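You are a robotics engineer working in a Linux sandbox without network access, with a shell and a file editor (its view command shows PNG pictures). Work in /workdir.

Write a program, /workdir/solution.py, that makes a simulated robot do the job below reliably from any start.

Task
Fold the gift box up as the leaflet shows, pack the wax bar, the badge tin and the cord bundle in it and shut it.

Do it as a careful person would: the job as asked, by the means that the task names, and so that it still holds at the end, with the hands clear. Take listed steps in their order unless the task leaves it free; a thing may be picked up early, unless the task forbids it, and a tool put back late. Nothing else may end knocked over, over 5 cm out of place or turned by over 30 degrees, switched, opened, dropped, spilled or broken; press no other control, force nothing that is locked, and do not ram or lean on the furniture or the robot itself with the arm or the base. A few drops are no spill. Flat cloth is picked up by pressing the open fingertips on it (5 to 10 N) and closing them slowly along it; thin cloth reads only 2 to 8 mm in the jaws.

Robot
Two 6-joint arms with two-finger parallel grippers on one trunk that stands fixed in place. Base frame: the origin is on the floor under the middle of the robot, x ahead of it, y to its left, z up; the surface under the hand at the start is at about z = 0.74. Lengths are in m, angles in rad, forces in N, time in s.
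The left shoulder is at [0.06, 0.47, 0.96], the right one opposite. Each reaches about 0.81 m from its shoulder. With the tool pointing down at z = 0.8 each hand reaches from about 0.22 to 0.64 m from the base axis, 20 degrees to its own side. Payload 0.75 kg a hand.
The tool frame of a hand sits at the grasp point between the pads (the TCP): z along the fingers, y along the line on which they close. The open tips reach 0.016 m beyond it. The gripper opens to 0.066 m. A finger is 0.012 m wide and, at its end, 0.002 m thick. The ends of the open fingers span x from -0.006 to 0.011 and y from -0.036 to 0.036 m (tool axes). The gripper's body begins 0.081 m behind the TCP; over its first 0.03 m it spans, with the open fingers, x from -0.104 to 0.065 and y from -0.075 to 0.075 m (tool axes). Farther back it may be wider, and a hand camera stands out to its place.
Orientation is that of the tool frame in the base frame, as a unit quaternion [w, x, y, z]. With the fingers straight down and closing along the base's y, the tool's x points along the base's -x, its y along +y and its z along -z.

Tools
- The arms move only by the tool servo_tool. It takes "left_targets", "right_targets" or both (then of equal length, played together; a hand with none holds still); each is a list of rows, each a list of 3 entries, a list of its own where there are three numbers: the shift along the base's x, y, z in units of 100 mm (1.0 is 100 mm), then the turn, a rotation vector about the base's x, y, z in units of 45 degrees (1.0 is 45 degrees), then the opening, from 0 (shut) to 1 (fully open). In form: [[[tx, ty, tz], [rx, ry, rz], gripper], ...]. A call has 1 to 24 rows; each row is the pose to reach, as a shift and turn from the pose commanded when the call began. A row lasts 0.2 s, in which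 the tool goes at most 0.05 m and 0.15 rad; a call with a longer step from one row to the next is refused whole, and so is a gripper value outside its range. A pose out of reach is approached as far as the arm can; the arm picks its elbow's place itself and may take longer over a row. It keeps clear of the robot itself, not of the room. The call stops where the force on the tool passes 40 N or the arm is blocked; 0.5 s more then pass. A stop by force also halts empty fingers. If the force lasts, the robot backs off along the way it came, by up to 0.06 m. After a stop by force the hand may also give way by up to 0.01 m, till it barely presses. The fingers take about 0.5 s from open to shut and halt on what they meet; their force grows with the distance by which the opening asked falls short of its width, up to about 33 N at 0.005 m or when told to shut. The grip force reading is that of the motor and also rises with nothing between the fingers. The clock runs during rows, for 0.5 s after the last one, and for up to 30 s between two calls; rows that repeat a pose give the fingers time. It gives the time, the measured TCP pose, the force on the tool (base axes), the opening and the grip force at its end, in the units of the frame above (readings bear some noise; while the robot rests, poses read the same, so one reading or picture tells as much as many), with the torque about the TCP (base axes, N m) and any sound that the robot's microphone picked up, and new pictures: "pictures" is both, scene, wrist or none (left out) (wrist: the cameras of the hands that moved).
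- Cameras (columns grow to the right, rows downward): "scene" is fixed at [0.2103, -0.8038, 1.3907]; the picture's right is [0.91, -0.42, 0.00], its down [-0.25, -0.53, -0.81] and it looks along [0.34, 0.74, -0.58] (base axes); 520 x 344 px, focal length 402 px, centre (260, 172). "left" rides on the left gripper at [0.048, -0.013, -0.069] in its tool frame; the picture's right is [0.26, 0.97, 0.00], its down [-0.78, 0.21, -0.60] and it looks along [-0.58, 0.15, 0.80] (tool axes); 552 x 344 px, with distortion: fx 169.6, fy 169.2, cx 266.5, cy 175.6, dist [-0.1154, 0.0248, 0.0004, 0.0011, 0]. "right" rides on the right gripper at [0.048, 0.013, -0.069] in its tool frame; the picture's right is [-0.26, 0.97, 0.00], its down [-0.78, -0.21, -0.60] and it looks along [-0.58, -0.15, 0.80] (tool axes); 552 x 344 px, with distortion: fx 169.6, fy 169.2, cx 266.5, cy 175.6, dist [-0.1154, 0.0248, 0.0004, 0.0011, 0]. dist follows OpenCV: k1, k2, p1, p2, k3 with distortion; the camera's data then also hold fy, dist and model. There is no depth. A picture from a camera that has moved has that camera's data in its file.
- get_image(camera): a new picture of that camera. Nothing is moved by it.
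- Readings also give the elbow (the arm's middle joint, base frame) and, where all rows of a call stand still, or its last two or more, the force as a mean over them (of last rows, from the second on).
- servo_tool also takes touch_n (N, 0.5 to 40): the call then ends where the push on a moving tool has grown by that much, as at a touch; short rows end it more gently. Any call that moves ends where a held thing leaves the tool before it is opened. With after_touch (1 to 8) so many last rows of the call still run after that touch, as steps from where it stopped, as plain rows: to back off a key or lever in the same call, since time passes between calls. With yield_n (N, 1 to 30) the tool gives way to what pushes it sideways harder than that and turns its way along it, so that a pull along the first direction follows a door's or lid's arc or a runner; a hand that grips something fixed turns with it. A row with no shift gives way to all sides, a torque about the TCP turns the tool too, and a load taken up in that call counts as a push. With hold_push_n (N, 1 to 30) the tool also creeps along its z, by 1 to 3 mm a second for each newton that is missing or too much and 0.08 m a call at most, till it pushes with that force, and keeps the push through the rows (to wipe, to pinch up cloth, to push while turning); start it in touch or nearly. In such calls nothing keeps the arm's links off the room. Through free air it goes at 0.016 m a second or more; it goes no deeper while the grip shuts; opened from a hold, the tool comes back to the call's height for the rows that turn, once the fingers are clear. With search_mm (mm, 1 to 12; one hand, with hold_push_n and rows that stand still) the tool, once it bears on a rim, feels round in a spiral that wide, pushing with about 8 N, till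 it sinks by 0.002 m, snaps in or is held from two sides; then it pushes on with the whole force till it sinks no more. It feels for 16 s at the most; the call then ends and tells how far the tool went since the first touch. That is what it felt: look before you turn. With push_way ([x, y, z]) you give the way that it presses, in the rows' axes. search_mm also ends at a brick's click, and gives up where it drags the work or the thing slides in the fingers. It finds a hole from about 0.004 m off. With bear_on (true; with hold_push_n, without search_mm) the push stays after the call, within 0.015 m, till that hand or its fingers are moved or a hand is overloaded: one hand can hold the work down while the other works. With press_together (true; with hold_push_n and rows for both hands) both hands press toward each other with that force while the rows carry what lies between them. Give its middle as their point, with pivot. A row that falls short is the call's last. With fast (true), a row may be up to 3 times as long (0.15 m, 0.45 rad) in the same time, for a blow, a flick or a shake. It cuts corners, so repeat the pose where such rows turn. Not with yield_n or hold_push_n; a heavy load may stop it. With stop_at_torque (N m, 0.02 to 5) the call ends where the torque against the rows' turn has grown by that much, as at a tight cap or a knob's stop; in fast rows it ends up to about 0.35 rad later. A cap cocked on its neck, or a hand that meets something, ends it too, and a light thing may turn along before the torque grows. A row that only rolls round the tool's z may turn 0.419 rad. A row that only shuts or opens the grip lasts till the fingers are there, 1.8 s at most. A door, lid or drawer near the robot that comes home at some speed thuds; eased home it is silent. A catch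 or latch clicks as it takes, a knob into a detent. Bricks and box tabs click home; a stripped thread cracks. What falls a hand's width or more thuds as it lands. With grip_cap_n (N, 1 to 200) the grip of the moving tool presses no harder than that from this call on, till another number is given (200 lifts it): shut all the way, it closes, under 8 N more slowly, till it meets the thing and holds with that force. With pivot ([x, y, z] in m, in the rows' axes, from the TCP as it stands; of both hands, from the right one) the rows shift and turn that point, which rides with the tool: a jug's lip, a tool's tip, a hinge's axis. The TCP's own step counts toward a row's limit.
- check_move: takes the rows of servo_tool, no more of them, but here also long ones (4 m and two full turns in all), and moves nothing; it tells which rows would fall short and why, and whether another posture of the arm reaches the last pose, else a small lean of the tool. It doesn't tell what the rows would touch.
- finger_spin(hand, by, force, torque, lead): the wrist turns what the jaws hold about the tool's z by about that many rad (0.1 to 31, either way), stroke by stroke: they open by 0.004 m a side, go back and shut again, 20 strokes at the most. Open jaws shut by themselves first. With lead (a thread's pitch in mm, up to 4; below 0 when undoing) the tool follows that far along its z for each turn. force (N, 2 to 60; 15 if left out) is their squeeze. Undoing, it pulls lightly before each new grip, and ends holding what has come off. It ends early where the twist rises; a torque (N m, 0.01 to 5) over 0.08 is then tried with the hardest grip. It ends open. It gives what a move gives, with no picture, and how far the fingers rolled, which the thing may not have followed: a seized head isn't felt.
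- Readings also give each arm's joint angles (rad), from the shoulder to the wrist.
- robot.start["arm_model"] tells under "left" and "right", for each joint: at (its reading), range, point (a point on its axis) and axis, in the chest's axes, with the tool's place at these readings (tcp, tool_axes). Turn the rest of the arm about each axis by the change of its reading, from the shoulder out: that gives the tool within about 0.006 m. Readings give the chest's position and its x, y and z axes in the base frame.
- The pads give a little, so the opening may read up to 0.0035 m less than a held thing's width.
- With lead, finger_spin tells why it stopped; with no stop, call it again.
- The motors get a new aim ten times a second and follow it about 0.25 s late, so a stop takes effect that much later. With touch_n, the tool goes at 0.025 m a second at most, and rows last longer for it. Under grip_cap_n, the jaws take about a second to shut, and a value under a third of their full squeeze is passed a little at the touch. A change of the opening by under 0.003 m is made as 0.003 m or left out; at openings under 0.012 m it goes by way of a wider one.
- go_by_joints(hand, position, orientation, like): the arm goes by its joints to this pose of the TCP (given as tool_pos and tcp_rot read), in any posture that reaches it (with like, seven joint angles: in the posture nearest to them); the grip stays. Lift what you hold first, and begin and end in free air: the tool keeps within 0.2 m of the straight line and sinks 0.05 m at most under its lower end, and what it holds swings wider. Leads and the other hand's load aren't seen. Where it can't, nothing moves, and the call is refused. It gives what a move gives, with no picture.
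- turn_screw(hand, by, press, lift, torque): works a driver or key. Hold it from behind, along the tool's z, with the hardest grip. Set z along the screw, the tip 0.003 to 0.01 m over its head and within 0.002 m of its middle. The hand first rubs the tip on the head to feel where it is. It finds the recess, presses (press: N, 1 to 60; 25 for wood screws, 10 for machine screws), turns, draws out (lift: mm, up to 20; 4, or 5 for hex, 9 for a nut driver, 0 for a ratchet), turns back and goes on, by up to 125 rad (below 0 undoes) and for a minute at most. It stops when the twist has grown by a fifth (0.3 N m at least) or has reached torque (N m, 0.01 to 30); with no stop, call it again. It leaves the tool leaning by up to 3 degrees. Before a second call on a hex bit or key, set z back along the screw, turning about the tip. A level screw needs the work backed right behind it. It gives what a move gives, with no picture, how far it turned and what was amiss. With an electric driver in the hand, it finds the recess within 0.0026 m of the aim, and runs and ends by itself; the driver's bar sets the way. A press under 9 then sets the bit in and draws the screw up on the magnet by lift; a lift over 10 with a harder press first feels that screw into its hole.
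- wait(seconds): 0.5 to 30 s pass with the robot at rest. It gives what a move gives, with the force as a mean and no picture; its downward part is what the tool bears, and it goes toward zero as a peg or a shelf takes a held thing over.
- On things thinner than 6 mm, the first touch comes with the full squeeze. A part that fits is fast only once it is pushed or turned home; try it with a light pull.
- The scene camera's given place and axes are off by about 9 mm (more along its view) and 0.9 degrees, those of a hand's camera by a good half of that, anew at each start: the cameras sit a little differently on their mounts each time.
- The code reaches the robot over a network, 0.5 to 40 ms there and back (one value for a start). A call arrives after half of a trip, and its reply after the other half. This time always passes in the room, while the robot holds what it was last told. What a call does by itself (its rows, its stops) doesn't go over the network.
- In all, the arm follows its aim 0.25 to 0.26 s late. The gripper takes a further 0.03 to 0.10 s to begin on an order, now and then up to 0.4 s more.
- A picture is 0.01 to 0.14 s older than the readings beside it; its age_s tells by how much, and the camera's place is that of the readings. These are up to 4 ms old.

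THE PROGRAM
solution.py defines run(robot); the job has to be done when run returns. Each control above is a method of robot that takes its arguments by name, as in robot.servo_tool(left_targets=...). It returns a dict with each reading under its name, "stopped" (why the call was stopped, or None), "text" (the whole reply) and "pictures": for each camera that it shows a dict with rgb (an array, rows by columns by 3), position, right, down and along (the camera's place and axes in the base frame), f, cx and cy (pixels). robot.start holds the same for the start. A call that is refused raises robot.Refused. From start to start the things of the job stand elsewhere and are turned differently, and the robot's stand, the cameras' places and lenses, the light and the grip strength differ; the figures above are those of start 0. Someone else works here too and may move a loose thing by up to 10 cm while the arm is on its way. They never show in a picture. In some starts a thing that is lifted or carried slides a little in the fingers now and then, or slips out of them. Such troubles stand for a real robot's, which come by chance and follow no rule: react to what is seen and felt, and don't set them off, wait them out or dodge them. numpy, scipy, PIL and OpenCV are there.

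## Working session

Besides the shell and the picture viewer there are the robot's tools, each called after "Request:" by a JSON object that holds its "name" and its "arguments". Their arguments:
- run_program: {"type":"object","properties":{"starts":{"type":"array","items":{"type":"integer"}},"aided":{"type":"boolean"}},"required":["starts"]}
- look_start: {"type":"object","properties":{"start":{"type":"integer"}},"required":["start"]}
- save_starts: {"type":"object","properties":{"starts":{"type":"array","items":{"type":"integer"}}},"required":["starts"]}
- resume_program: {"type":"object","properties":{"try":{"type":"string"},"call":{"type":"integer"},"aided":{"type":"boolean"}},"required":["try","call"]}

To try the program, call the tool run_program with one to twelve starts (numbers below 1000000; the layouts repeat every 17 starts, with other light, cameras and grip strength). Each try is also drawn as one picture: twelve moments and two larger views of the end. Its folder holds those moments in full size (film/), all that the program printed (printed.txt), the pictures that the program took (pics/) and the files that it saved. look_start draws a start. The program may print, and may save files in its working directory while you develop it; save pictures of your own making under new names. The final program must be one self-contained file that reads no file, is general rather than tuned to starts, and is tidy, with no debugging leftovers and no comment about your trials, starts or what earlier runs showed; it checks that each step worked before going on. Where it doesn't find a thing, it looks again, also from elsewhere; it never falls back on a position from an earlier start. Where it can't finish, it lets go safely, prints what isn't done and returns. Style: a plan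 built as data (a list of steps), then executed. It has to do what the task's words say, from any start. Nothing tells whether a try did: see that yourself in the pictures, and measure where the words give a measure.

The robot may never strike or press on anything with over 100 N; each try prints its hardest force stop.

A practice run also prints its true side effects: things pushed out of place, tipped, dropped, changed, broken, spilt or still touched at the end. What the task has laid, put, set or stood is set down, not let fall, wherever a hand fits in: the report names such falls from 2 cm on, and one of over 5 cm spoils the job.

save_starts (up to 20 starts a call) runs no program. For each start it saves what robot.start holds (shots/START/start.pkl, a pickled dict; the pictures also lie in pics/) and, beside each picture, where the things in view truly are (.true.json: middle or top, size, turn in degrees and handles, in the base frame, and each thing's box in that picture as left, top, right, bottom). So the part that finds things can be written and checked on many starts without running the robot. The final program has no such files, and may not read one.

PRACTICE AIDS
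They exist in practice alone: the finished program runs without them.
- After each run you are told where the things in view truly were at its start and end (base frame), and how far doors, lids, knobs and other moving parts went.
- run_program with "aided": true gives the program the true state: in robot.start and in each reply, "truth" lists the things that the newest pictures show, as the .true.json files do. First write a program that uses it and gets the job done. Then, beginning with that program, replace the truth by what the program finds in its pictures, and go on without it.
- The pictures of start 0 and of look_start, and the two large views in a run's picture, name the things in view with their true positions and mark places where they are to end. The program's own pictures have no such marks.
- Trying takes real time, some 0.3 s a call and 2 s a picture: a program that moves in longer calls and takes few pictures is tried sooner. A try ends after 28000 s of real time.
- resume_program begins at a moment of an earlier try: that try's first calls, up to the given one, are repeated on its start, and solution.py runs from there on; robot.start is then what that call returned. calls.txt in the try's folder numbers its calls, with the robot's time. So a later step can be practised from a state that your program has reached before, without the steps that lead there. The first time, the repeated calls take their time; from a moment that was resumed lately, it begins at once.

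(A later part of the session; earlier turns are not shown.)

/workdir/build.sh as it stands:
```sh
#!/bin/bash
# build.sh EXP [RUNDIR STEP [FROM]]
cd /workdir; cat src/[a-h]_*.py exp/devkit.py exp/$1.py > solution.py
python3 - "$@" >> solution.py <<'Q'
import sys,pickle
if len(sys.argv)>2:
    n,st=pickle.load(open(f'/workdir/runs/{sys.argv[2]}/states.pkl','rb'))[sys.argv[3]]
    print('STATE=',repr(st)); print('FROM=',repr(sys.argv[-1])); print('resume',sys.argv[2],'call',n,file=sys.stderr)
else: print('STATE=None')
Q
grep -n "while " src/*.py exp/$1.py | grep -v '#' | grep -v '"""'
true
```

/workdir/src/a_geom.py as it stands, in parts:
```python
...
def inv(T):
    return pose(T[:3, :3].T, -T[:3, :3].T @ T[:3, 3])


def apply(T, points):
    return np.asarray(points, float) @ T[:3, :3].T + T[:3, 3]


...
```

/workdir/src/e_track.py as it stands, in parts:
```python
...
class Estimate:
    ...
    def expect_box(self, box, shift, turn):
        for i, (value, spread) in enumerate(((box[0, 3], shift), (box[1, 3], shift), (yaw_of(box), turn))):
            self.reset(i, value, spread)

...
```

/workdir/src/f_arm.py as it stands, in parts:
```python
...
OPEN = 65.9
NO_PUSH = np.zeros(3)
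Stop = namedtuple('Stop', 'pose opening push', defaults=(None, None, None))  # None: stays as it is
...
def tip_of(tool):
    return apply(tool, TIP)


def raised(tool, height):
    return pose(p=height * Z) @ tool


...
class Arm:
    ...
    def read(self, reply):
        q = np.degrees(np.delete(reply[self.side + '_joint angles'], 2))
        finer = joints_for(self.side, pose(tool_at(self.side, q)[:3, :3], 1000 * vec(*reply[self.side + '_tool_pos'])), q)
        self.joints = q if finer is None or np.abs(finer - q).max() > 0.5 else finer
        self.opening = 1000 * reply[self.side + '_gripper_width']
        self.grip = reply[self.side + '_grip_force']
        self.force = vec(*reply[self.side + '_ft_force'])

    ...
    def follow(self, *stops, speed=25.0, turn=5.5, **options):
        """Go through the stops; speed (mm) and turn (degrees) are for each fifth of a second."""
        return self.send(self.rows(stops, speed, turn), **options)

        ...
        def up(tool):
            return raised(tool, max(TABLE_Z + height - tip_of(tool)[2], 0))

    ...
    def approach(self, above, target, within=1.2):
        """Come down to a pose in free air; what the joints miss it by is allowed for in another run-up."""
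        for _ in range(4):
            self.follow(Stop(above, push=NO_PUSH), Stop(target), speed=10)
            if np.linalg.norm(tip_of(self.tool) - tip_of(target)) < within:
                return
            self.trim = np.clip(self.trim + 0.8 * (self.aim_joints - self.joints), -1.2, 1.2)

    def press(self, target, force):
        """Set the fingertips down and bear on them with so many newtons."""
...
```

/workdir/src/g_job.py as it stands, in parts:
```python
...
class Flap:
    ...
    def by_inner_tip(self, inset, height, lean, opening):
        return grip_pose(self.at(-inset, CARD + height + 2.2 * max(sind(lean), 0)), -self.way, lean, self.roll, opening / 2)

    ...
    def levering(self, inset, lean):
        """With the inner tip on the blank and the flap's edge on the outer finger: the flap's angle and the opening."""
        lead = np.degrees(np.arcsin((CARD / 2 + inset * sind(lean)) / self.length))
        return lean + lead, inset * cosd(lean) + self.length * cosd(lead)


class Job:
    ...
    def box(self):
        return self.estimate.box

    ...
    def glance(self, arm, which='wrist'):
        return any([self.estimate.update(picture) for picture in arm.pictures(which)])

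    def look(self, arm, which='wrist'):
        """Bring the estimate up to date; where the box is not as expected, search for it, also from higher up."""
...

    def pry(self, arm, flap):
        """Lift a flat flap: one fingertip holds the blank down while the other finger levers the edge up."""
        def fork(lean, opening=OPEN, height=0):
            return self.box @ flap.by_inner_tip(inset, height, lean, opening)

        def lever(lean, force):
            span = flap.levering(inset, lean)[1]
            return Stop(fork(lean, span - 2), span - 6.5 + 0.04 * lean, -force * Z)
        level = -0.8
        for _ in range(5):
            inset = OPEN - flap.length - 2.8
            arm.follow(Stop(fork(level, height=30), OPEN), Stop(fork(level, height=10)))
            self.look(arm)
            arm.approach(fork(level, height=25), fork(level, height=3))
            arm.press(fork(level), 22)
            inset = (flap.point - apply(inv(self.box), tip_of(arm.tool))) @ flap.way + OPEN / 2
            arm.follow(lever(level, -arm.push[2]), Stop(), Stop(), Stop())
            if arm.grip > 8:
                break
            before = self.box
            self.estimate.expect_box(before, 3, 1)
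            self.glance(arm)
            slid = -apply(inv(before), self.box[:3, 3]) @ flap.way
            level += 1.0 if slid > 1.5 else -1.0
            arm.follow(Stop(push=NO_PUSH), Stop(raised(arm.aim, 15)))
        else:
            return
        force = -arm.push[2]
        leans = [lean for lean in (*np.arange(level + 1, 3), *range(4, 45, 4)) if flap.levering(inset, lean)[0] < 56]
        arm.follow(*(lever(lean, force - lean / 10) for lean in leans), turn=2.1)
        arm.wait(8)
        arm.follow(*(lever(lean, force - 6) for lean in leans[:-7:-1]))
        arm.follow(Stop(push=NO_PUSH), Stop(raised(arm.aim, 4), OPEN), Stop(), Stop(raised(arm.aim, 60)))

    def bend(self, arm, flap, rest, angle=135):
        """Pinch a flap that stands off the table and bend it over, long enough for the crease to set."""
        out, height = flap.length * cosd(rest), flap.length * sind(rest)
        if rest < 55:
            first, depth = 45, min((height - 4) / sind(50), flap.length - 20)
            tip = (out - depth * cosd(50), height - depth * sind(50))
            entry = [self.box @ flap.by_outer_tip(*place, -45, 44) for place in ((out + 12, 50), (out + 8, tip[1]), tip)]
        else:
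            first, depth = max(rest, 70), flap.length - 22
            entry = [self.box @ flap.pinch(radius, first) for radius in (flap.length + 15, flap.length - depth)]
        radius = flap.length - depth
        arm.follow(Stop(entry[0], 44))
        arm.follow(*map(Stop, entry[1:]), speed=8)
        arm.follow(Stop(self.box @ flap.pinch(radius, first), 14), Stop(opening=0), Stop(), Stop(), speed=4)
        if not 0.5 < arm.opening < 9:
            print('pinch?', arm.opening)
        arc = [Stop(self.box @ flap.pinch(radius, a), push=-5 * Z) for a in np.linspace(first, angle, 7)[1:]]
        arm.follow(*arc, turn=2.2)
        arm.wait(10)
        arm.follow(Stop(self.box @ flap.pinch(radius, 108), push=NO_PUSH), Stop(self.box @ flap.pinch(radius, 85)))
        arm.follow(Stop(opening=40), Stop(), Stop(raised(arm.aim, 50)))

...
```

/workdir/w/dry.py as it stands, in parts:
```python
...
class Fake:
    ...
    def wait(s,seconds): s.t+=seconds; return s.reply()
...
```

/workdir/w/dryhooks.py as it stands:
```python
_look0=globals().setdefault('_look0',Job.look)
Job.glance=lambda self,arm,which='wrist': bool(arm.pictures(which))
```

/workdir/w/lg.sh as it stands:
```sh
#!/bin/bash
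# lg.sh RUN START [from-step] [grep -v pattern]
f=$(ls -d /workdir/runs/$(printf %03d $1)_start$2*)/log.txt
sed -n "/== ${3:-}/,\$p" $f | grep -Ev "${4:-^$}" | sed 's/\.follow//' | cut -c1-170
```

```bash
cd /workdir && w/lg.sh 23 7 side1 | head -34;  w/lg.sh 23 0 side1 | head -26
```

```text
== side1 at call 10
#11 23s look_at_flap.travel r [84 1 79] L0 e[-0.1 1.1 -1.4] F[-3 -4 -2] w66.0/0 | 446,-297,160 
#12 look r 133/5/2 moved[-1.4 -0.2 -0. ] err[ 0.6 -1.4 -0.2] 
#13 25s pry r [98 0 14] L1 e[0.4 0.0 1.7] F[-1 -1 2] w66.0/0 | 446,-297,160 
#14 look r 114/2/1 moved[-0.5  0.2 -0. ] err[ 0.1 -1.2 -0.2] 
#15 28s pry.approach r [99 1 6] L1 e[1.2 0.8 0.1] F[-1 0 2] w66.0/0 | 446,-297,160 
#16 30s pry.approach r [99 -2 7] L1 e[1.7 -1.6 1.1] F[-0 -1 2] w66.0/0 | 446,-297,160 
#17 31s pry.approach r [97 -0 6] L1 e[-0.0 -0.1 0.3] F[-0 -1 2] w66.0/0 | 446,-297,160 
#18 33s pry.press r [98 1 2] L1 e[0.2 0.9 -0.1] F[1 0 23] w66.0/0 | 446,-297,160 
#19 34s pry r [97 1 3] L1 e[1.8 0.9 -0.1] F[7 4 24] w61.9/15 | 446,-297,160 
#20 39s pry r [86 1 22] L44 e[1.1 1.4 -2.4] F[8 7 21] w54.0/0 | 446,-297,160 
#21 48s wait r [86 1 22] L44 e[0.8 1.5 -2.3] F[7 5 20] w54.0/0 | 447,-297,161 
#22 50s pry r [92 1 15] L24 e[0.3 1.0 -1.3] F[-1 -2 8] w55.7/0 | 447,-297,161 
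#23 52s pry r [92 -2 73] L24 e[-0.2 -1.5 -2.5] F[0 1 -2] w66.0/0 | 449,-297,160 
#24 53s look_at_flap.travel r [82 0 79] L0 e[-2.3 0.4 -1.0] F[-3 -4 -2] w66.0/0 | 449,-297,160 
#25 look r 134/4/7 moved[ 2.7 -0.3  0. ] err[-0.2 -1.5 -0.2] s+=-1(0)
#26 56s pry r [99 1 12] L1 e[1.2 1.4 -0.4] F[-0 -0 2] w66.0/0 | 449,-297,160 
#27 look r 114/3/1 moved[-0.3  0.5 -0. ] err[-0.5 -1.  -0.2] 
#28 58s pry.approach r [97 2 5] L1 e[0.1 1.5 -0.1] F[-1 -0 2] w66.0/0 | 449,-297,160 
#29 60s pry.approach r [99 2 4] L1 e[1.6 1.7 -1.1] F[-0 1 2] w66.0/0 | 449,-297,160 
#30 62s pry.approach r [97 -1 5] L1 e[-0.3 -1.0 -0.5] F[-0 1 2] w66.0/0 | 449,-297,160 
#31 63s pry.press r [97 -1 2] L1 e[-0.4 -1.2 -0.3] F[-1 1 19] w66.0/0 | 449,-297,160 
#32 64s pry.press r [97 -1 2] L1 e[-0.5 -1.1 -0.5] F[-0 1 20] w66.0/0 | 449,-297,160 
#33 65s pry r [97 -1 3] L1 e[1.8 -0.8 0.0] F[6 3 23] w61.9/15 | 449,-297,160 
#34 70s pry r [85 -0 22] L43 e[0.4 -0.3 -2.4] F[10 7 22] w54.0/0 | 449,-297,161 
#35 79s wait r [84 -1 22] L43 e[-0.1 -0.8 -2.3] F[8 4 21] w54.0/0 | 449,-296,161 
#36 81s pry r [90 -1 14] L24 e[-0.9 -0.9 -1.8] F[-1 -1 9] w55.9/0 | 449,-296,161 
#37 83s pry r [91 -3 76] L24 e[-0.3 -3.2 -0.3] F[1 -0 -3] w66.0/0 | 452,-297,160 
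#38 84s look_at_flap.travel r [82 -2 81] L1 e[-2.2 -1.7 1.0] F[-3 -4 -1] w66.0/0 | 452,-297,160 
#39 look r 135/5/7 moved[2.8 0.6 0.1] err[-0.7 -0.4 -0.1] s+=-1(0)
#40 86s pry r [99 0 13] L0 e[1.2 0.4 0.2] F[-0 -0 3] w66.0/0 | 452,-297,160 
#41 look r 113/2/0 moved[-0.1  0.3  0. ] err[-0.7 -0.2 -0.1] 
#42 89s pry.approach r [98 0 6] L1 e[1.0 0.2 0.5] F[-1 -0 2] w66.0/0 | 452,-297,160 
#43 90s pry.press r [99 1 2] L1 e[1.3 0.9 -0.3] F[-2 -0 21] w66.0/0 | 452,-297,160 
== side1 at call 25
#26 44s look_at_flap.travel r [-85 0 80] L0 e[-0.4 0.2 0.3] F[0 -0 -2] w65.9/0 | 475,-517,25 
#27 look r 109/1/1 moved[-1.4 -0.5 -0.1] err[4.5 2.2 0.5] 
#28 46s pry r [-96 1 13] L1 e[1.3 1.3 0.1] F[1 0 2] w65.9/0 | 475,-517,25 
#29 look r 87/1/1 moved[-0.2 -0.4 -0. ] err[4.3 1.9 0.5] 
#30 49s pry.approach r [-96 -1 6] L1 e[1.3 -0.6 0.9] F[1 -1 2] w65.9/0 | 475,-517,25 
#31 51s pry.approach r [-97 0 5] L1 e[-0.1 0.3 -0.1] F[1 -0 1] w65.9/0 | 475,-517,25 
#32 52s pry.press r [-98 0 2] L1 e[-0.3 0.4 -0.1] F[-1 1 21] w65.9/0 | 475,-517,25 
#33 53s pry r [-97 0 3] L1 e[-1.8 0.1 0.1] F[-8 4 21] w60.8/16 | 474,-518,25 
#34 59s pry r [-85 -1 23] L43 e[-0.5 -0.9 -1.1] F[-9 5 22] w53.3/0 | 474,-518,25 
#35 67s wait r [-85 -1 23] L44 e[0.1 -1.3 -0.9] F[-8 4 20] w53.3/0 | 475,-518,25 
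#36 69s pry r [-92 -1 15] L24 e[0.3 -0.6 -0.6] F[1 -1 12] w54.7/0 | 475,-518,25 
#37 71s pry r [-93 -1 74] L24 e[-1.2 -1.1 -1.9] F[-1 -0 -5] w65.9/0 | 477,-518,25 
#38 72s look_at_flap.travel r [-85 -0 79] L0 e[-0.1 -0.0 -1.1] F[6 -4 -2] w65.9/0 | 477,-518,25 
#39 look r 108/1/6 moved[ 1.3 -0.8 -0.3] err[3.6 2.  0.2] s-=-0(0)
#40 74s pry r [-98 2 12] L1 e[-0.7 1.8 -0.1] F[1 -0 2] w65.9/0 | 477,-518,25 
#41 look r 80/0/1 moved[ 0.3 -0.4 -0. ] err[3.8 1.7 0.2] 
#42 77s pry.approach r [-98 2 6] L1 e[-0.8 1.9 0.0] F[1 0 3] w65.9/0 | 477,-518,25 
#43 79s pry.approach r [-96 -1 6] L1 e[1.6 -1.0 0.8] F[1 -1 3] w65.9/0 | 477,-518,25 
#44 80s pry.approach r [-98 -1 6] L1 e[-0.7 -1.0 0.1] F[2 -1 2] w65.9/0 | 477,-518,25 
#45 82s pry.approach r [-98 -1 6] L1 e[-1.1 -0.7 0.4] F[0 -2 2] w65.9/0 | 477,-518,25 
#46 84s pry.press r [-98 -1 2] L1 e[-0.7 -0.7 -0.2] F[-3 -0 23] w65.9/0 | 477,-518,25 
#47 85s pry r [-97 -1 3] L1 e[-1.8 -0.9 0.1] F[-9 3 25] w60.5/13 | 476,-518,25 
#48 90s pry r [-86 -2 23] L43 e[-0.4 -1.9 -0.8] F[-10 4 23] w53.3/0 | 476,-518,25 
#49 99s wait r [-85 -2 23] L44 e[0.3 -2.1 -0.8] F[-9 4 22] w53.3/0 | 476,-519,25 
#50 100s pry r [-92 -2 15] L23 e[0.3 -1.6 -0.6] F[2 -2 9] w55.4/0 | 476,-519,25 
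```

```bash
cd /workdir && cat > w/ed.py <<'Q'
def edit(path):
    global s,P
    P='/workdir/'+path; s=open(P).read()
def save(): open(P,'w').write(s)
def swap(start,end,new):
    global s
    a=s.index(start); b=s.index(end,a) if end else len(s); s=s[:a]+new+s[b:]; save()
def rep(a,b):
    global s
    assert a in s,a
    s=s.replace(a,b); save()
Q
python3 - <<'Q'
exec(open('/workdir/w/ed.py').read())
edit('src/g_job.py')
swap("    def pry(self","    def bend",'''    def pry(self, arm, flap):
        """Lift a flat flap: one fingertip holds the blank down while the other finger levers the edge up."""
        def fork(lean, opening=OPEN, height=0):
            return self.box @ flap.by_inner_tip(inset, height, lean, opening)

        def lever(lean, push):
            span = flap.levering(inset, lean)[1]
            return Stop(fork(lean, span), span - 6 + 0.03 * lean, push - 4 * self.box[:3, :3] @ flap.way)
        level = -2.0
        for _ in range(8):
            inset = OPEN - flap.length - 2.8
            arm.follow(Stop(fork(level, height=30), OPEN), Stop(fork(level, height=10)))
            self.look(arm)
            arm.approach(fork(level, height=25), fork(level, height=3), 1.6)
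            arm.press(fork(level), 23)
            push, before = arm.push, self.box
            inset = (flap.point - apply(inv(self.box), tip_of(arm.tool))) @ flap.way + OPEN / 2
            arm.follow(lever(level, push), Stop(), Stop(), Stop())
            gripped = arm.grip > 7
            if gripped:
                arm.follow(*(lever(lean, push) for lean in np.linspace(level, 6, 10)[1:]))
                if arm.grip > 5:
                    break
            self.estimate.expect_box(before, 3, 1)
            self.glance(arm)
            slid = -apply(inv(before), self.box[:3, 3]) @ flap.way
            level += 0.8 if slid > 1.5 and not gripped else -0.6
            arm.follow(Stop(push=NO_PUSH), Stop(raised(arm.aim, 15)))
        else:
            return
        leans = [lean for lean in range(8, 45, 4) if flap.levering(inset, lean)[0] < 56]
        arm.follow(*(lever(lean, push + lean / 12 * Z) for lean in leans), turn=2.1)
        arm.wait(8)
        arm.follow(*(lever(lean, push + 6 * Z) for lean in leans[:-7:-1]))
        arm.follow(Stop(push=NO_PUSH), Stop(raised(arm.aim, 4), OPEN), Stop(), Stop(raised(arm.aim, 60)))

''')
Q
./build.sh f2; timeout 280 python3 w/dry.py 7 | grep -v '^#'
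```

```text
== find at call 2
== park at call 2
== drag at call 3
== side1 at call 10
== align at call 34
place [ 331.1 -315.2] 165.0
== side2 at call 41
END call 65 real 4s 
close: {}
```

Request:
{"name": "run_program", "arguments": {"starts": [7,0], "aided": true}}

```text
start 7: the program ran to its end; ended at 411 s after 275 calls; force stops 0; side effects: gift box right back ear is still touched; picture: runs/024_start7/film.png
truly, at the start (base frame, m): gift box middle [0.39, -0.269, 0.741], turned 163.0 degrees; wax bar middle [0.559, 0.059, 0.749], turned -61.0 degrees; gift box inside top [0.39, -0.27, 0.743], turned 163.0 degrees; badge tin middle [0.614, -0.123, 0.749], turned 26.0 degrees; cord bundle middle [0.511, -0.057, 0.749], turned -6.0 degrees; gift box right side middle [0.292, -0.24, 0.741], turned to -0.0 degrees (shut 90.0, open 0.0); gift box back wall middle [0.36, -0.371, 0.741], turned to -0.0 degrees (shut 90.0, open 0.0); gift box right back ear middle [0.262, -0.342, 0.741], turned to 0.0 degrees (shut 90.0, open 0.0); gift box front wall middle [0.421, -0.166, 0.741], turned to -0.0 degrees (shut 90.0, open 0.0); gift box right front ear middle [0.323, -0.137, 0.741], turned to -0.0 degrees (shut 90.0, open 0.0); gift box left side middle [0.488, -0.298, 0.741], turned to -0.0 degrees (shut 90.0, open 0.0); gift box wall top middle [0.429, -0.138, 0.741], turned to -0.0 degrees (shut 90.0, open 0.0); gift box left back ear middle [0.457, -0.4, 0.741], turned to 0.0 degrees (shut 90.0, open 0.0); gift box inner wall middle [0.437, -0.111, 0.741], turned to 0.0 degrees (shut 90.0, open 0.0); gift box left front ear middle [0.518, -0.195, 0.741], turned to -0.0 degrees (shut 90.0, open 0.0); gift box lid middle [0.331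, -0.469, 0.741], turned to 0.0 degrees (shut 90.0, open 0.0)
truly, at the end (base frame, m): gift box middle [0.277, -0.305, 0.742], turned 170.0 degrees; wax bar middle [0.559, 0.059, 0.749], turned -61.0 degrees; gift box inside top [0.276, -0.306, 0.743], turned 170.0 degrees; badge tin middle [0.614, -0.123, 0.749], turned 26.0 degrees; cord bundle middle [0.511, -0.057, 0.749], turned -6.0 degrees; gift box left side middle [0.377, -0.322, 0.744], turned to 4.7 degrees (shut 90.0, open 0.0); gift box left front ear middle [0.395, -0.216, 0.744], turned to -0.1 degrees (shut 90.0, open 0.0); gift box left back ear middle [0.359, -0.427, 0.744], turned to -0.0 degrees (shut 90.0, open 0.0); gift box front wall middle [0.295, -0.199, 0.742], turned to 0.0 degrees (shut 90.0, open 0.0); gift box back wall middle [0.259, -0.41, 0.742], turned to -0.0 degrees (shut 90.0, open 0.0); gift box wall top middle [0.3, -0.17, 0.742], turned to -0.0 degrees (shut 90.0, open 0.0); gift box right side middle [0.197, -0.291, 0.767], turned to 80.6 degrees (shut 90.0, open 0.0); gift box inner wall middle [0.304, -0.142, 0.742], turned to -0.0 degrees (shut 90.0, open 0.0); gift box right back ear middle [0.181, -0.396, 0.767], turned to 3.4 degrees (shut 90.0, open 0.0); gift box right front ear middle [0.215, -0.185, 0.767], turned to -0.3 degrees (shut 90.0, open 0.0); gift box left lid wing middle [0.331, -0.53, 0.742], turned to 0.1 degrees (shut 90.0, open 0.0)
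truly, parts that move: gift box right side turns from 90 (shut) to 0 (open) degrees: -0 at the start, -0 to 134.5 on the way, 80.6 at the end; gift box back wall turns from 90 (shut) to 0 (open) degrees: -0 at the start, -0.2 to -0 on the way, -0 at the end; gift box right back ear turns from 90 (shut) to 0 (open) degrees: 0 at the start, -0.3 to 11.1 on the way, 3.4 at the end; gift box front wall turns from 90 (shut) to 0 (open) degrees: -0 at the start, -0 to 0.1 on the way, 0 at the end; gift box right front ear turns from 90 (shut) to 0 (open) degrees: -0 at the start, -0.3 to 0.1 on the way, -0.3 at the end; gift box left side turns from 90 (shut) to 0 (open) degrees: -0 at the start, -0.1 to 14.6 on the way, 4.7 at the end; gift box wall top turns from 90 (shut) to 0 (open) degrees: -0 at the start, -0 to -0 on the way, -0 at the end; gift box left back ear turns from 90 (shut) to 0 (open) degrees: 0 at the start, 0 to 0.2 on the way, -0 at the end
FAILED Trouble('the side- does not stay up') [('<lambda>', 1132), ('fold', 1020)]
END call 275 real 344s s+=81 back=-0 be+=3 front=0 fe+=-0 s-=5 rim=-0 be-=-0 inner=-0 fe-=-0 lid=-0 w+=0 w-=0

start 0: the program ran to its end; ended at 158 s after 110 calls; force stops 1, the hardest at 43 N; side effects: none; picture: runs/024_start0/film.png
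truly, at the start (base frame, m): gift box middle [0.423, -0.214, 0.741], turned 26.0 degrees; wax bar middle [0.605, 0.078, 0.749], turned -110.0 degrees; gift box inside top [0.422, -0.213, 0.743], turned 26.0 degrees; badge tin middle [0.432, 0.215, 0.749], turned -55.0 degrees; cord bundle middle [0.718, 0.209, 0.749], turned 79.0 degrees; gift box back wall middle [0.376, -0.118, 0.741], turned to -0.0 degrees (shut 90.0, open 0.0); gift box right back ear middle [0.468, -0.074, 0.741], turned to 0.0 degrees (shut 90.0, open 0.0); gift box left back ear middle [0.284, -0.162, 0.741], turned to 0.0 degrees (shut 90.0, open 0.0); gift box lid middle [0.332, -0.026, 0.741], turned to 0.0 degrees (shut 90.0, open 0.0); gift box right side middle [0.515, -0.17, 0.741], turned to -0.0 degrees (shut 90.0, open 0.0); gift box left side middle [0.33, -0.258, 0.741], turned to -0.0 degrees (shut 90.0, open 0.0); gift box right lid wing middle [0.414, 0.017, 0.741], turned to 0.0 degrees (shut 90.0, open 0.0); gift box left lid wing middle [0.248, -0.062, 0.741], turned to 0.0 degrees (shut 90.0, open 0.0); gift box front wall middle [0.469, -0.311, 0.741], turned to -0.0 degrees (shut 90.0, open 0.0); gift box right front ear middle [0.561, -0.267, 0.741], turned to -0.0 degrees (shut 90.0, open 0.0); gift box left front ear middle [0.377, -0.355, 0.741], turned to -0.0 degrees (shut 90.0, open 0.0)
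truly, at the end (base frame, m): gift box middle [0.499, -0.509, 0.742], turned 25.0 degrees; wax bar middle [0.605, 0.078, 0.749], turned -110.0 degrees; gift box inside top [0.498, -0.508, 0.743], turned 25.0 degrees; badge tin middle [0.432, 0.215, 0.749], turned -55.0 degrees; cord bundle middle [0.718, 0.209, 0.749], turned 79.0 degrees; gift box left side middle [0.408, -0.552, 0.75], turned to 18.2 degrees (shut 90.0, open 0.0); gift box left front ear middle [0.454, -0.65, 0.749], turned to -0.0 degrees (shut 90.0, open 0.0); gift box left back ear middle [0.363, -0.456, 0.749], turned to 0.0 degrees (shut 90.0, open 0.0); gift box front wall middle [0.545, -0.607, 0.742], turned to 0.2 degrees (shut 90.0, open 0.0); gift box back wall middle [0.453, -0.412, 0.741], turned to -0.0 degrees (shut 90.0, open 0.0); gift box wall top middle [0.557, -0.633, 0.742], turned to -0.1 degrees (shut 90.0, open 0.0); gift box inner wall middle [0.569, -0.659, 0.742], turned to -0.0 degrees (shut 90.0, open 0.0); gift box right side middle [0.592, -0.466, 0.742], turned to 0.0 degrees (shut 90.0, open 0.0); gift box left lid wing middle [0.326, -0.356, 0.742], turned to 0.1 degrees (shut 90.0, open 0.0); gift box right front ear middle [0.637, -0.563, 0.742], turned to 0.5 degrees (shut 90.0, open 0.0); gift box right back ear middle [0.546, -0.37, 0.742], turned to 0.2 degrees (shut 90.0, open 0.0)
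truly, parts that move: gift box back wall turns from 90 (shut) to 0 (open) degrees: -0 at the start, -0.1 to 0.1 on the way, -0 at the end; gift box right back ear turns from 90 (shut) to 0 (open) degrees: 0 at the start, 0 to 0.3 on the way, 0.2 at the end; gift box left back ear turns from 90 (shut) to 0 (open) degrees: 0 at the start, 0 to 0.1 on the way, 0 at the end; gift box lid turns from 90 (shut) to 0 (open) degrees: 0 at the start, -0.1 to 0.1 on the way, 0 at the end; gift box right side turns from 90 (shut) to 0 (open) degrees: -0 at the start, -0 to 0.1 on the way, 0 at the end; gift box left side turns from 90 (shut) to 0 (open) degrees: -0 at the start, -0 to 18.9 on the way, 18.2 at the end; gift box right lid wing turns from 90 (shut) to 0 (open) degrees: 0 at the start, 0 to 0.1 on the way, 0.1 at the end; gift box left lid wing turns from 90 (shut) to 0 (open) degrees: 0 at the start, 0 to 0.1 on the way, 0.1 at the end
FAILED Trouble('the right arm halted: stopped in row 4 (right hand): the force on the tool passed its limit at 43 N (the readings are from after the stop); t [('<lambda>', 1130), ('fold', 1015), ('pry', 961), ('press', 742), ('follow', 703), ('send', 1058), ('send', 676), ('play', 673)]
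END call 110 real 111s back=-0 be+=0 be-=0 lid=0 s+=0 s-=18 w+=0 w-=0 front=0 fe+=0 fe-=-0 rim=-0 inner=-0 flap=0
```

```bash
cd /workdir && w/lg.sh 24 7 side1 'look|approach' | head -8; w/lg.sh 24 7 side2 'look|approach| 1[0-9]\] L| 2[0-9]\] L[0-3] '  | head -34;  w/lg.sh 24 0 side1 'look|approach| 1[0-9]\] L| 2[0-9]\] L[0-3] ' | head -36
```

```text
== side1 at call 10
#13 25s pry r [98 -0 13] L2 e[0.8 -0.1 1.3] F[-1 -0 3] w66.0/0 | 448,-296,159 
#16 29s pry.press r [99 1 2] L2 e[1.6 1.1 -0.3] F[-0 2 22] w66.0/0 | 448,-296,159 
#17 30s pry r [98 1 1] L2 e[1.3 0.8 -0.5] F[3 1 23] w60.5/15 | 447,-295,159 
#18 32s pry r [97 1 6] L6 e[0.8 1.3 -0.8] F[7 6 23] w60.0/14 | 447,-295,159 s+=10
#19 37s pry r [86 2 21] L43 e[-0.4 1.7 -3.6] F[9 7 21] w52.8/0 | 447,-295,159 s+=6
#20 45s wait r [86 1 21] L43 e[-1.2 1.3 -3.8] F[9 5 19] w52.8/0 | 448,-295,159 
#21 47s pry r [91 1 14] L23 e[-2.1 0.8 -2.5] F[-1 -1 7] w54.5/0 | 448,-295,159 
== side2 at call 55
#63 137s pry.press r [-97 2 1] L2 e[0.3 1.6 -0.6] F[-2 -1 19] w65.5/0 | 333,-312,166 
#64 137s pry.press r [-97 2 1] L2 e[0.3 1.6 -0.6] F[-3 -1 21] w65.5/0 | 333,-312,166 
#65 139s pry r [-94 3 1] L3 e[1.8 3.0 -0.8] F[-9 -4 18] w60.0/7 | 329,-312,165 
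#66 141s pry r [-92 4 5] L5 e[3.5 4.1 -1.5] F[-8 -5 15] w59.0/5 | 327,-312,165 s-=9
#69 144s pry r [-91 4 9] L3 e[5.9 3.7 -2.6] F[4 2 2] w65.8/0 | 325,-312,165 
#75 154s pry.press r [-98 0 1] L2 e[-0.3 0.1 -0.8] F[1 1 18] w65.8/0 | 325,-312,165 
#76 154s pry.press r [-98 0 1] L2 e[-0.3 0.1 -0.9] F[-2 -0 24] w65.8/0 | 325,-312,165 
#77 156s pry r [-96 0 1] L3 e[-0.4 0.2 -0.7] F[-6 -3 17] w60.0/9 | 327,-312,165 
#78 158s pry r [-92 2 5] L5 e[3.5 2.3 -1.5] F[-7 -5 12] w58.3/4 | 322,-312,164 s-=9
#84 165s pry.press r [-98 -1 1] L3 e[-0.6 -1.2 -0.3] F[1 -1 21] w65.3/0 | 321,-312,165 
#85 166s pry r [-98 -1 1] L3 e[-2.3 -0.9 -0.4] F[-10 -5 13] w56.4/0 | 323,-312,164 
#91 174s pry.press r [-97 0 1] L4 e[0.3 0.2 0.6] F[2 2 23] w65.5/0 | 319,-312,164 
#92 175s pry r [-100 -0 1] L3 e[-4.0 -0.1 0.2] F[-8 -3 14] w58.1/2 | 319,-312,164 
#99 184s pry.press r [-97 1 2] L5 e[0.1 0.5 1.1] F[2 1 29] w64.8/0 | 319,-312,164 
#100 184s pry.press r [-97 1 2] L5 e[0.3 0.5 1.2] F[4 2 24] w65.3/0 | 319,-312,164 
#101 186s pry r [-100 0 1] L4 e[-4.0 0.2 0.8] F[-8 -3 11] w58.1/3 | 319,-312,164 
#107 192s pry.press r [-98 0 2] L5 e[-0.6 0.1 1.8] F[1 -0 26] w65.0/0 | 316,-312,164 
#108 194s pry r [-101 -0 1] L4 e[-4.9 -0.0 1.2] F[-8 -4 16] w57.1/2 | 316,-312,164 
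#114 201s pry.press r [-99 1 2] L4 e[-1.4 1.0 1.0] F[2 3 24] w65.5/0 | 315,-312,164 
#115 202s pry r [-102 1 1] L3 e[-5.7 1.0 0.3] F[-7 -1 16] w56.4/3 | 315,-312,164 
#118 206s pry r [-97 1 9] L5 e[0.2 0.8 -1.5] F[1 1 2] w66.0/0 | 313,-312,165 
#121 209s pry.press r [-98 1 2] L5 e[-0.8 1.3 1.8] F[3 3 31] w64.8/0 | 313,-312,165 
#122 210s pry.press r [-98 1 2] L5 e[-0.4 1.3 2.0] F[4 3 23] w65.3/0 | 313,-312,165 
#123 211s pry r [-100 1 2] L4 e[-4.2 0.9 1.2] F[-8 -3 13] w58.1/3 | 313,-312,165 
#132 222s pry.press r [-96 1 1] L2 e[1.4 0.7 -0.9] F[-3 -2 22] w66.0/0 | 312,-312,165 
#133 223s pry r [-93 2 1] L2 e[2.4 2.0 -0.8] F[-7 -4 13] w60.0/4 | 307,-312,165 
#140 232s pry.press r [-96 0 1] L1 e[0.9 0.3 -0.8] F[-2 -1 23] w65.5/0 | 306,-312,165 
#141 233s pry r [-95 0 1] L2 e[0.8 0.4 -0.9] F[-7 -4 13] w61.9/12 | 305,-312,165 
#142 236s pry r [-92 3 5] L5 e[3.5 2.8 -1.2] F[-5 -3 12] w59.3/4 | 301,-312,164 s-=8
#144 238s pry r [-94 0 21] L6 e[2.8 1.2 -0.9] F[0 0 -5] w58.1/0 | 301,-312,164 s-=-0
#148 243s pry.press r [-97 1 1] L2 e[0.2 1.3 -1.0] F[-4 -2 24] w65.8/0 | 301,-312,164 
#149 244s pry r [-95 1 1] L2 e[1.1 1.1 -1.1] F[-5 -3 15] w61.2/12 | 301,-312,164 
#150 246s pry r [-92 3 5] L5 e[3.4 3.2 -1.4] F[-6 -3 10] w58.8/4 | 297,-312,163 s-=9
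== side1 at call 24
#31 51s pry.press r [-97 0 2] L2 e[0.1 0.5 -0.2] F[2 -1 22] w65.9/0 | 474,-517,24 
#32 52s pry r [-97 0 1] L2 e[-1.0 0.2 -0.4] F[-11 6 25] w60.5/13 | 473,-518,24 
#33 54s pry r [-96 -0 6] L5 e[-0.8 -0.3 -0.5] F[-13 7 25] w60.5/12 | 474,-518,24 s-=9
#34 60s pry r [-84 -2 23] L43 e[0.0 0.0 0.0] F[-2 2 5] w53.6/0 | 487,-513,25 s-=19 stopped in row 19 (right hand): the held thing left the tool; the commanded pose is now
#35 68s wait r [-83 -2 23] L43 e[0.4 -0.2 0.2] F[-0 0 2] w54.0/0 | 487,-513,25 
#37 72s pry r [-85 -3 80] L22 e[7.7 -2.9 3.5] F[-0 1 -2] w65.9/0 | 496,-509,25 
#44 80s pry.press r [-97 0 2] L2 e[-0.1 0.0 0.0] F[0 -0 21] w65.5/0 | 496,-509,25 
#45 82s pry r [-95 -0 2] L2 e[0.8 -0.4 -0.1] F[-8 3 21] w57.2/2 | 495,-510,24 
#53 92s pry.press r [-97 -1 2] L3 e[0.0 -1.0 0.6] F[1 -2 26] w65.2/0 | 496,-510,25 
#54 94s pry r [-99 -1 2] L2 e[-3.3 -1.2 0.1] F[-10 3 24] w58.3/4 | 495,-511,25 
#61 102s pry.press r [-98 0 3] L3 e[-0.9 0.3 1.5] F[1 -0 26] w65.5/0 | 495,-511,24 
#62 104s pry r [-102 -0 2] L3 e[-5.5 -0.3 0.5] F[-11 5 31] w57.6/4 | 495,-511,24 
#69 112s pry.press r [-98 -1 3] L4 e[-0.5 -0.8 1.9] F[1 -0 29] w65.9/0 | 495,-511,24 
#70 113s pry.press r [-98 -1 3] L4 e[-0.5 -0.7 2.0] F[-3 2 24] w65.9/0 | 495,-511,24 
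#71 114s pry r [-102 -1 2] L3 e[-5.5 -1.0 1.1] F[-11 3 26] w58.0/5 | 495,-511,24 
#77 121s pry.press r [-96 1 3] L5 e[1.1 0.7 2.7] F[-0 1 31] w65.9/0 | 496,-510,25 
#78 122s pry.press r [-96 1 3] L5 e[0.9 0.7 2.6] F[-1 2 28] w65.5/0 | 496,-510,25 
#79 122s pry.press r [-96 1 3] L5 e[1.1 0.6 2.7] F[-2 1 26] w65.9/0 | 496,-510,25 
#80 124s pry r [-100 0 2] L4 e[-4.3 0.4 1.9] F[-15 8 26] w59.4/6 | 496,-510,25 
#86 130s pry.press r [-96 0 4] L5 e[1.2 0.1 3.5] F[-2 3 29] w65.5/0 | 498,-510,25 
#87 131s pry.press r [-96 0 4] L5 e[1.3 0.1 3.5] F[-4 4 28] w65.9/0 | 498,-510,25 
#88 132s pry.press r [-96 0 4] L5 e[1.4 0.1 3.4] F[-4 3 24] w65.9/1 | 498,-510,25 
#89 133s pry r [-98 -1 3] L5 e[-3.3 -0.6 2.8] F[-15 8 30] w60.5/5 | 498,-510,25 
#97 143s pry.press r [-98 -1 4] L6 e[-0.4 -1.2 3.9] F[-3 4 35] w65.9/0 | 499,-509,25 
#98 144s pry.press r [-97 -1 4] L6 e[-0.2 -1.2 3.9] F[-4 3 33] w65.9/0 | 499,-509,25 
#99 145s pry.press r [-98 -1 4] L6 e[-0.3 -1.1 3.9] F[-3 3 26] w65.9/0 | 499,-509,25 
#100 146s pry.press r [-98 -1 4] L6 e[-0.3 -1.1 3.9] F[-6 4 24] w65.9/0 | 499,-509,25 
#101 147s pry r [-101 -2 3] L5 e[-4.9 -1.6 3.1] F[-17 9 26] w58.7/5 | 499,-509,25 
#104 150s pry r [-96 2 7] L6 e[0.7 2.0 -2.3] F[0 -0 3] w65.9/0 | 499,-509,25 
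#110 158s pry.press HALT r [-98 -1 4] L6 e[0.0 0.0 0.0] F[-1 1 5] w65.9/0 | 499,-509,25  stopped in row 4 (right hand): the force on the tool passed its limit at 43 N (th
FAILED Trouble('the right arm halted: stopped in row 4 (right hand): the force on the tool passed its limit at 43 N (the readings are from after the stop); t [('<lambda>'
END call 110 real 111s back=-0 be+=0 be-=0 lid=0 s+=0 s-=18 w+=0 w-=0 front=0 fe+=0 fe-=-0 rim=-0 inner=-0 flap=0
```

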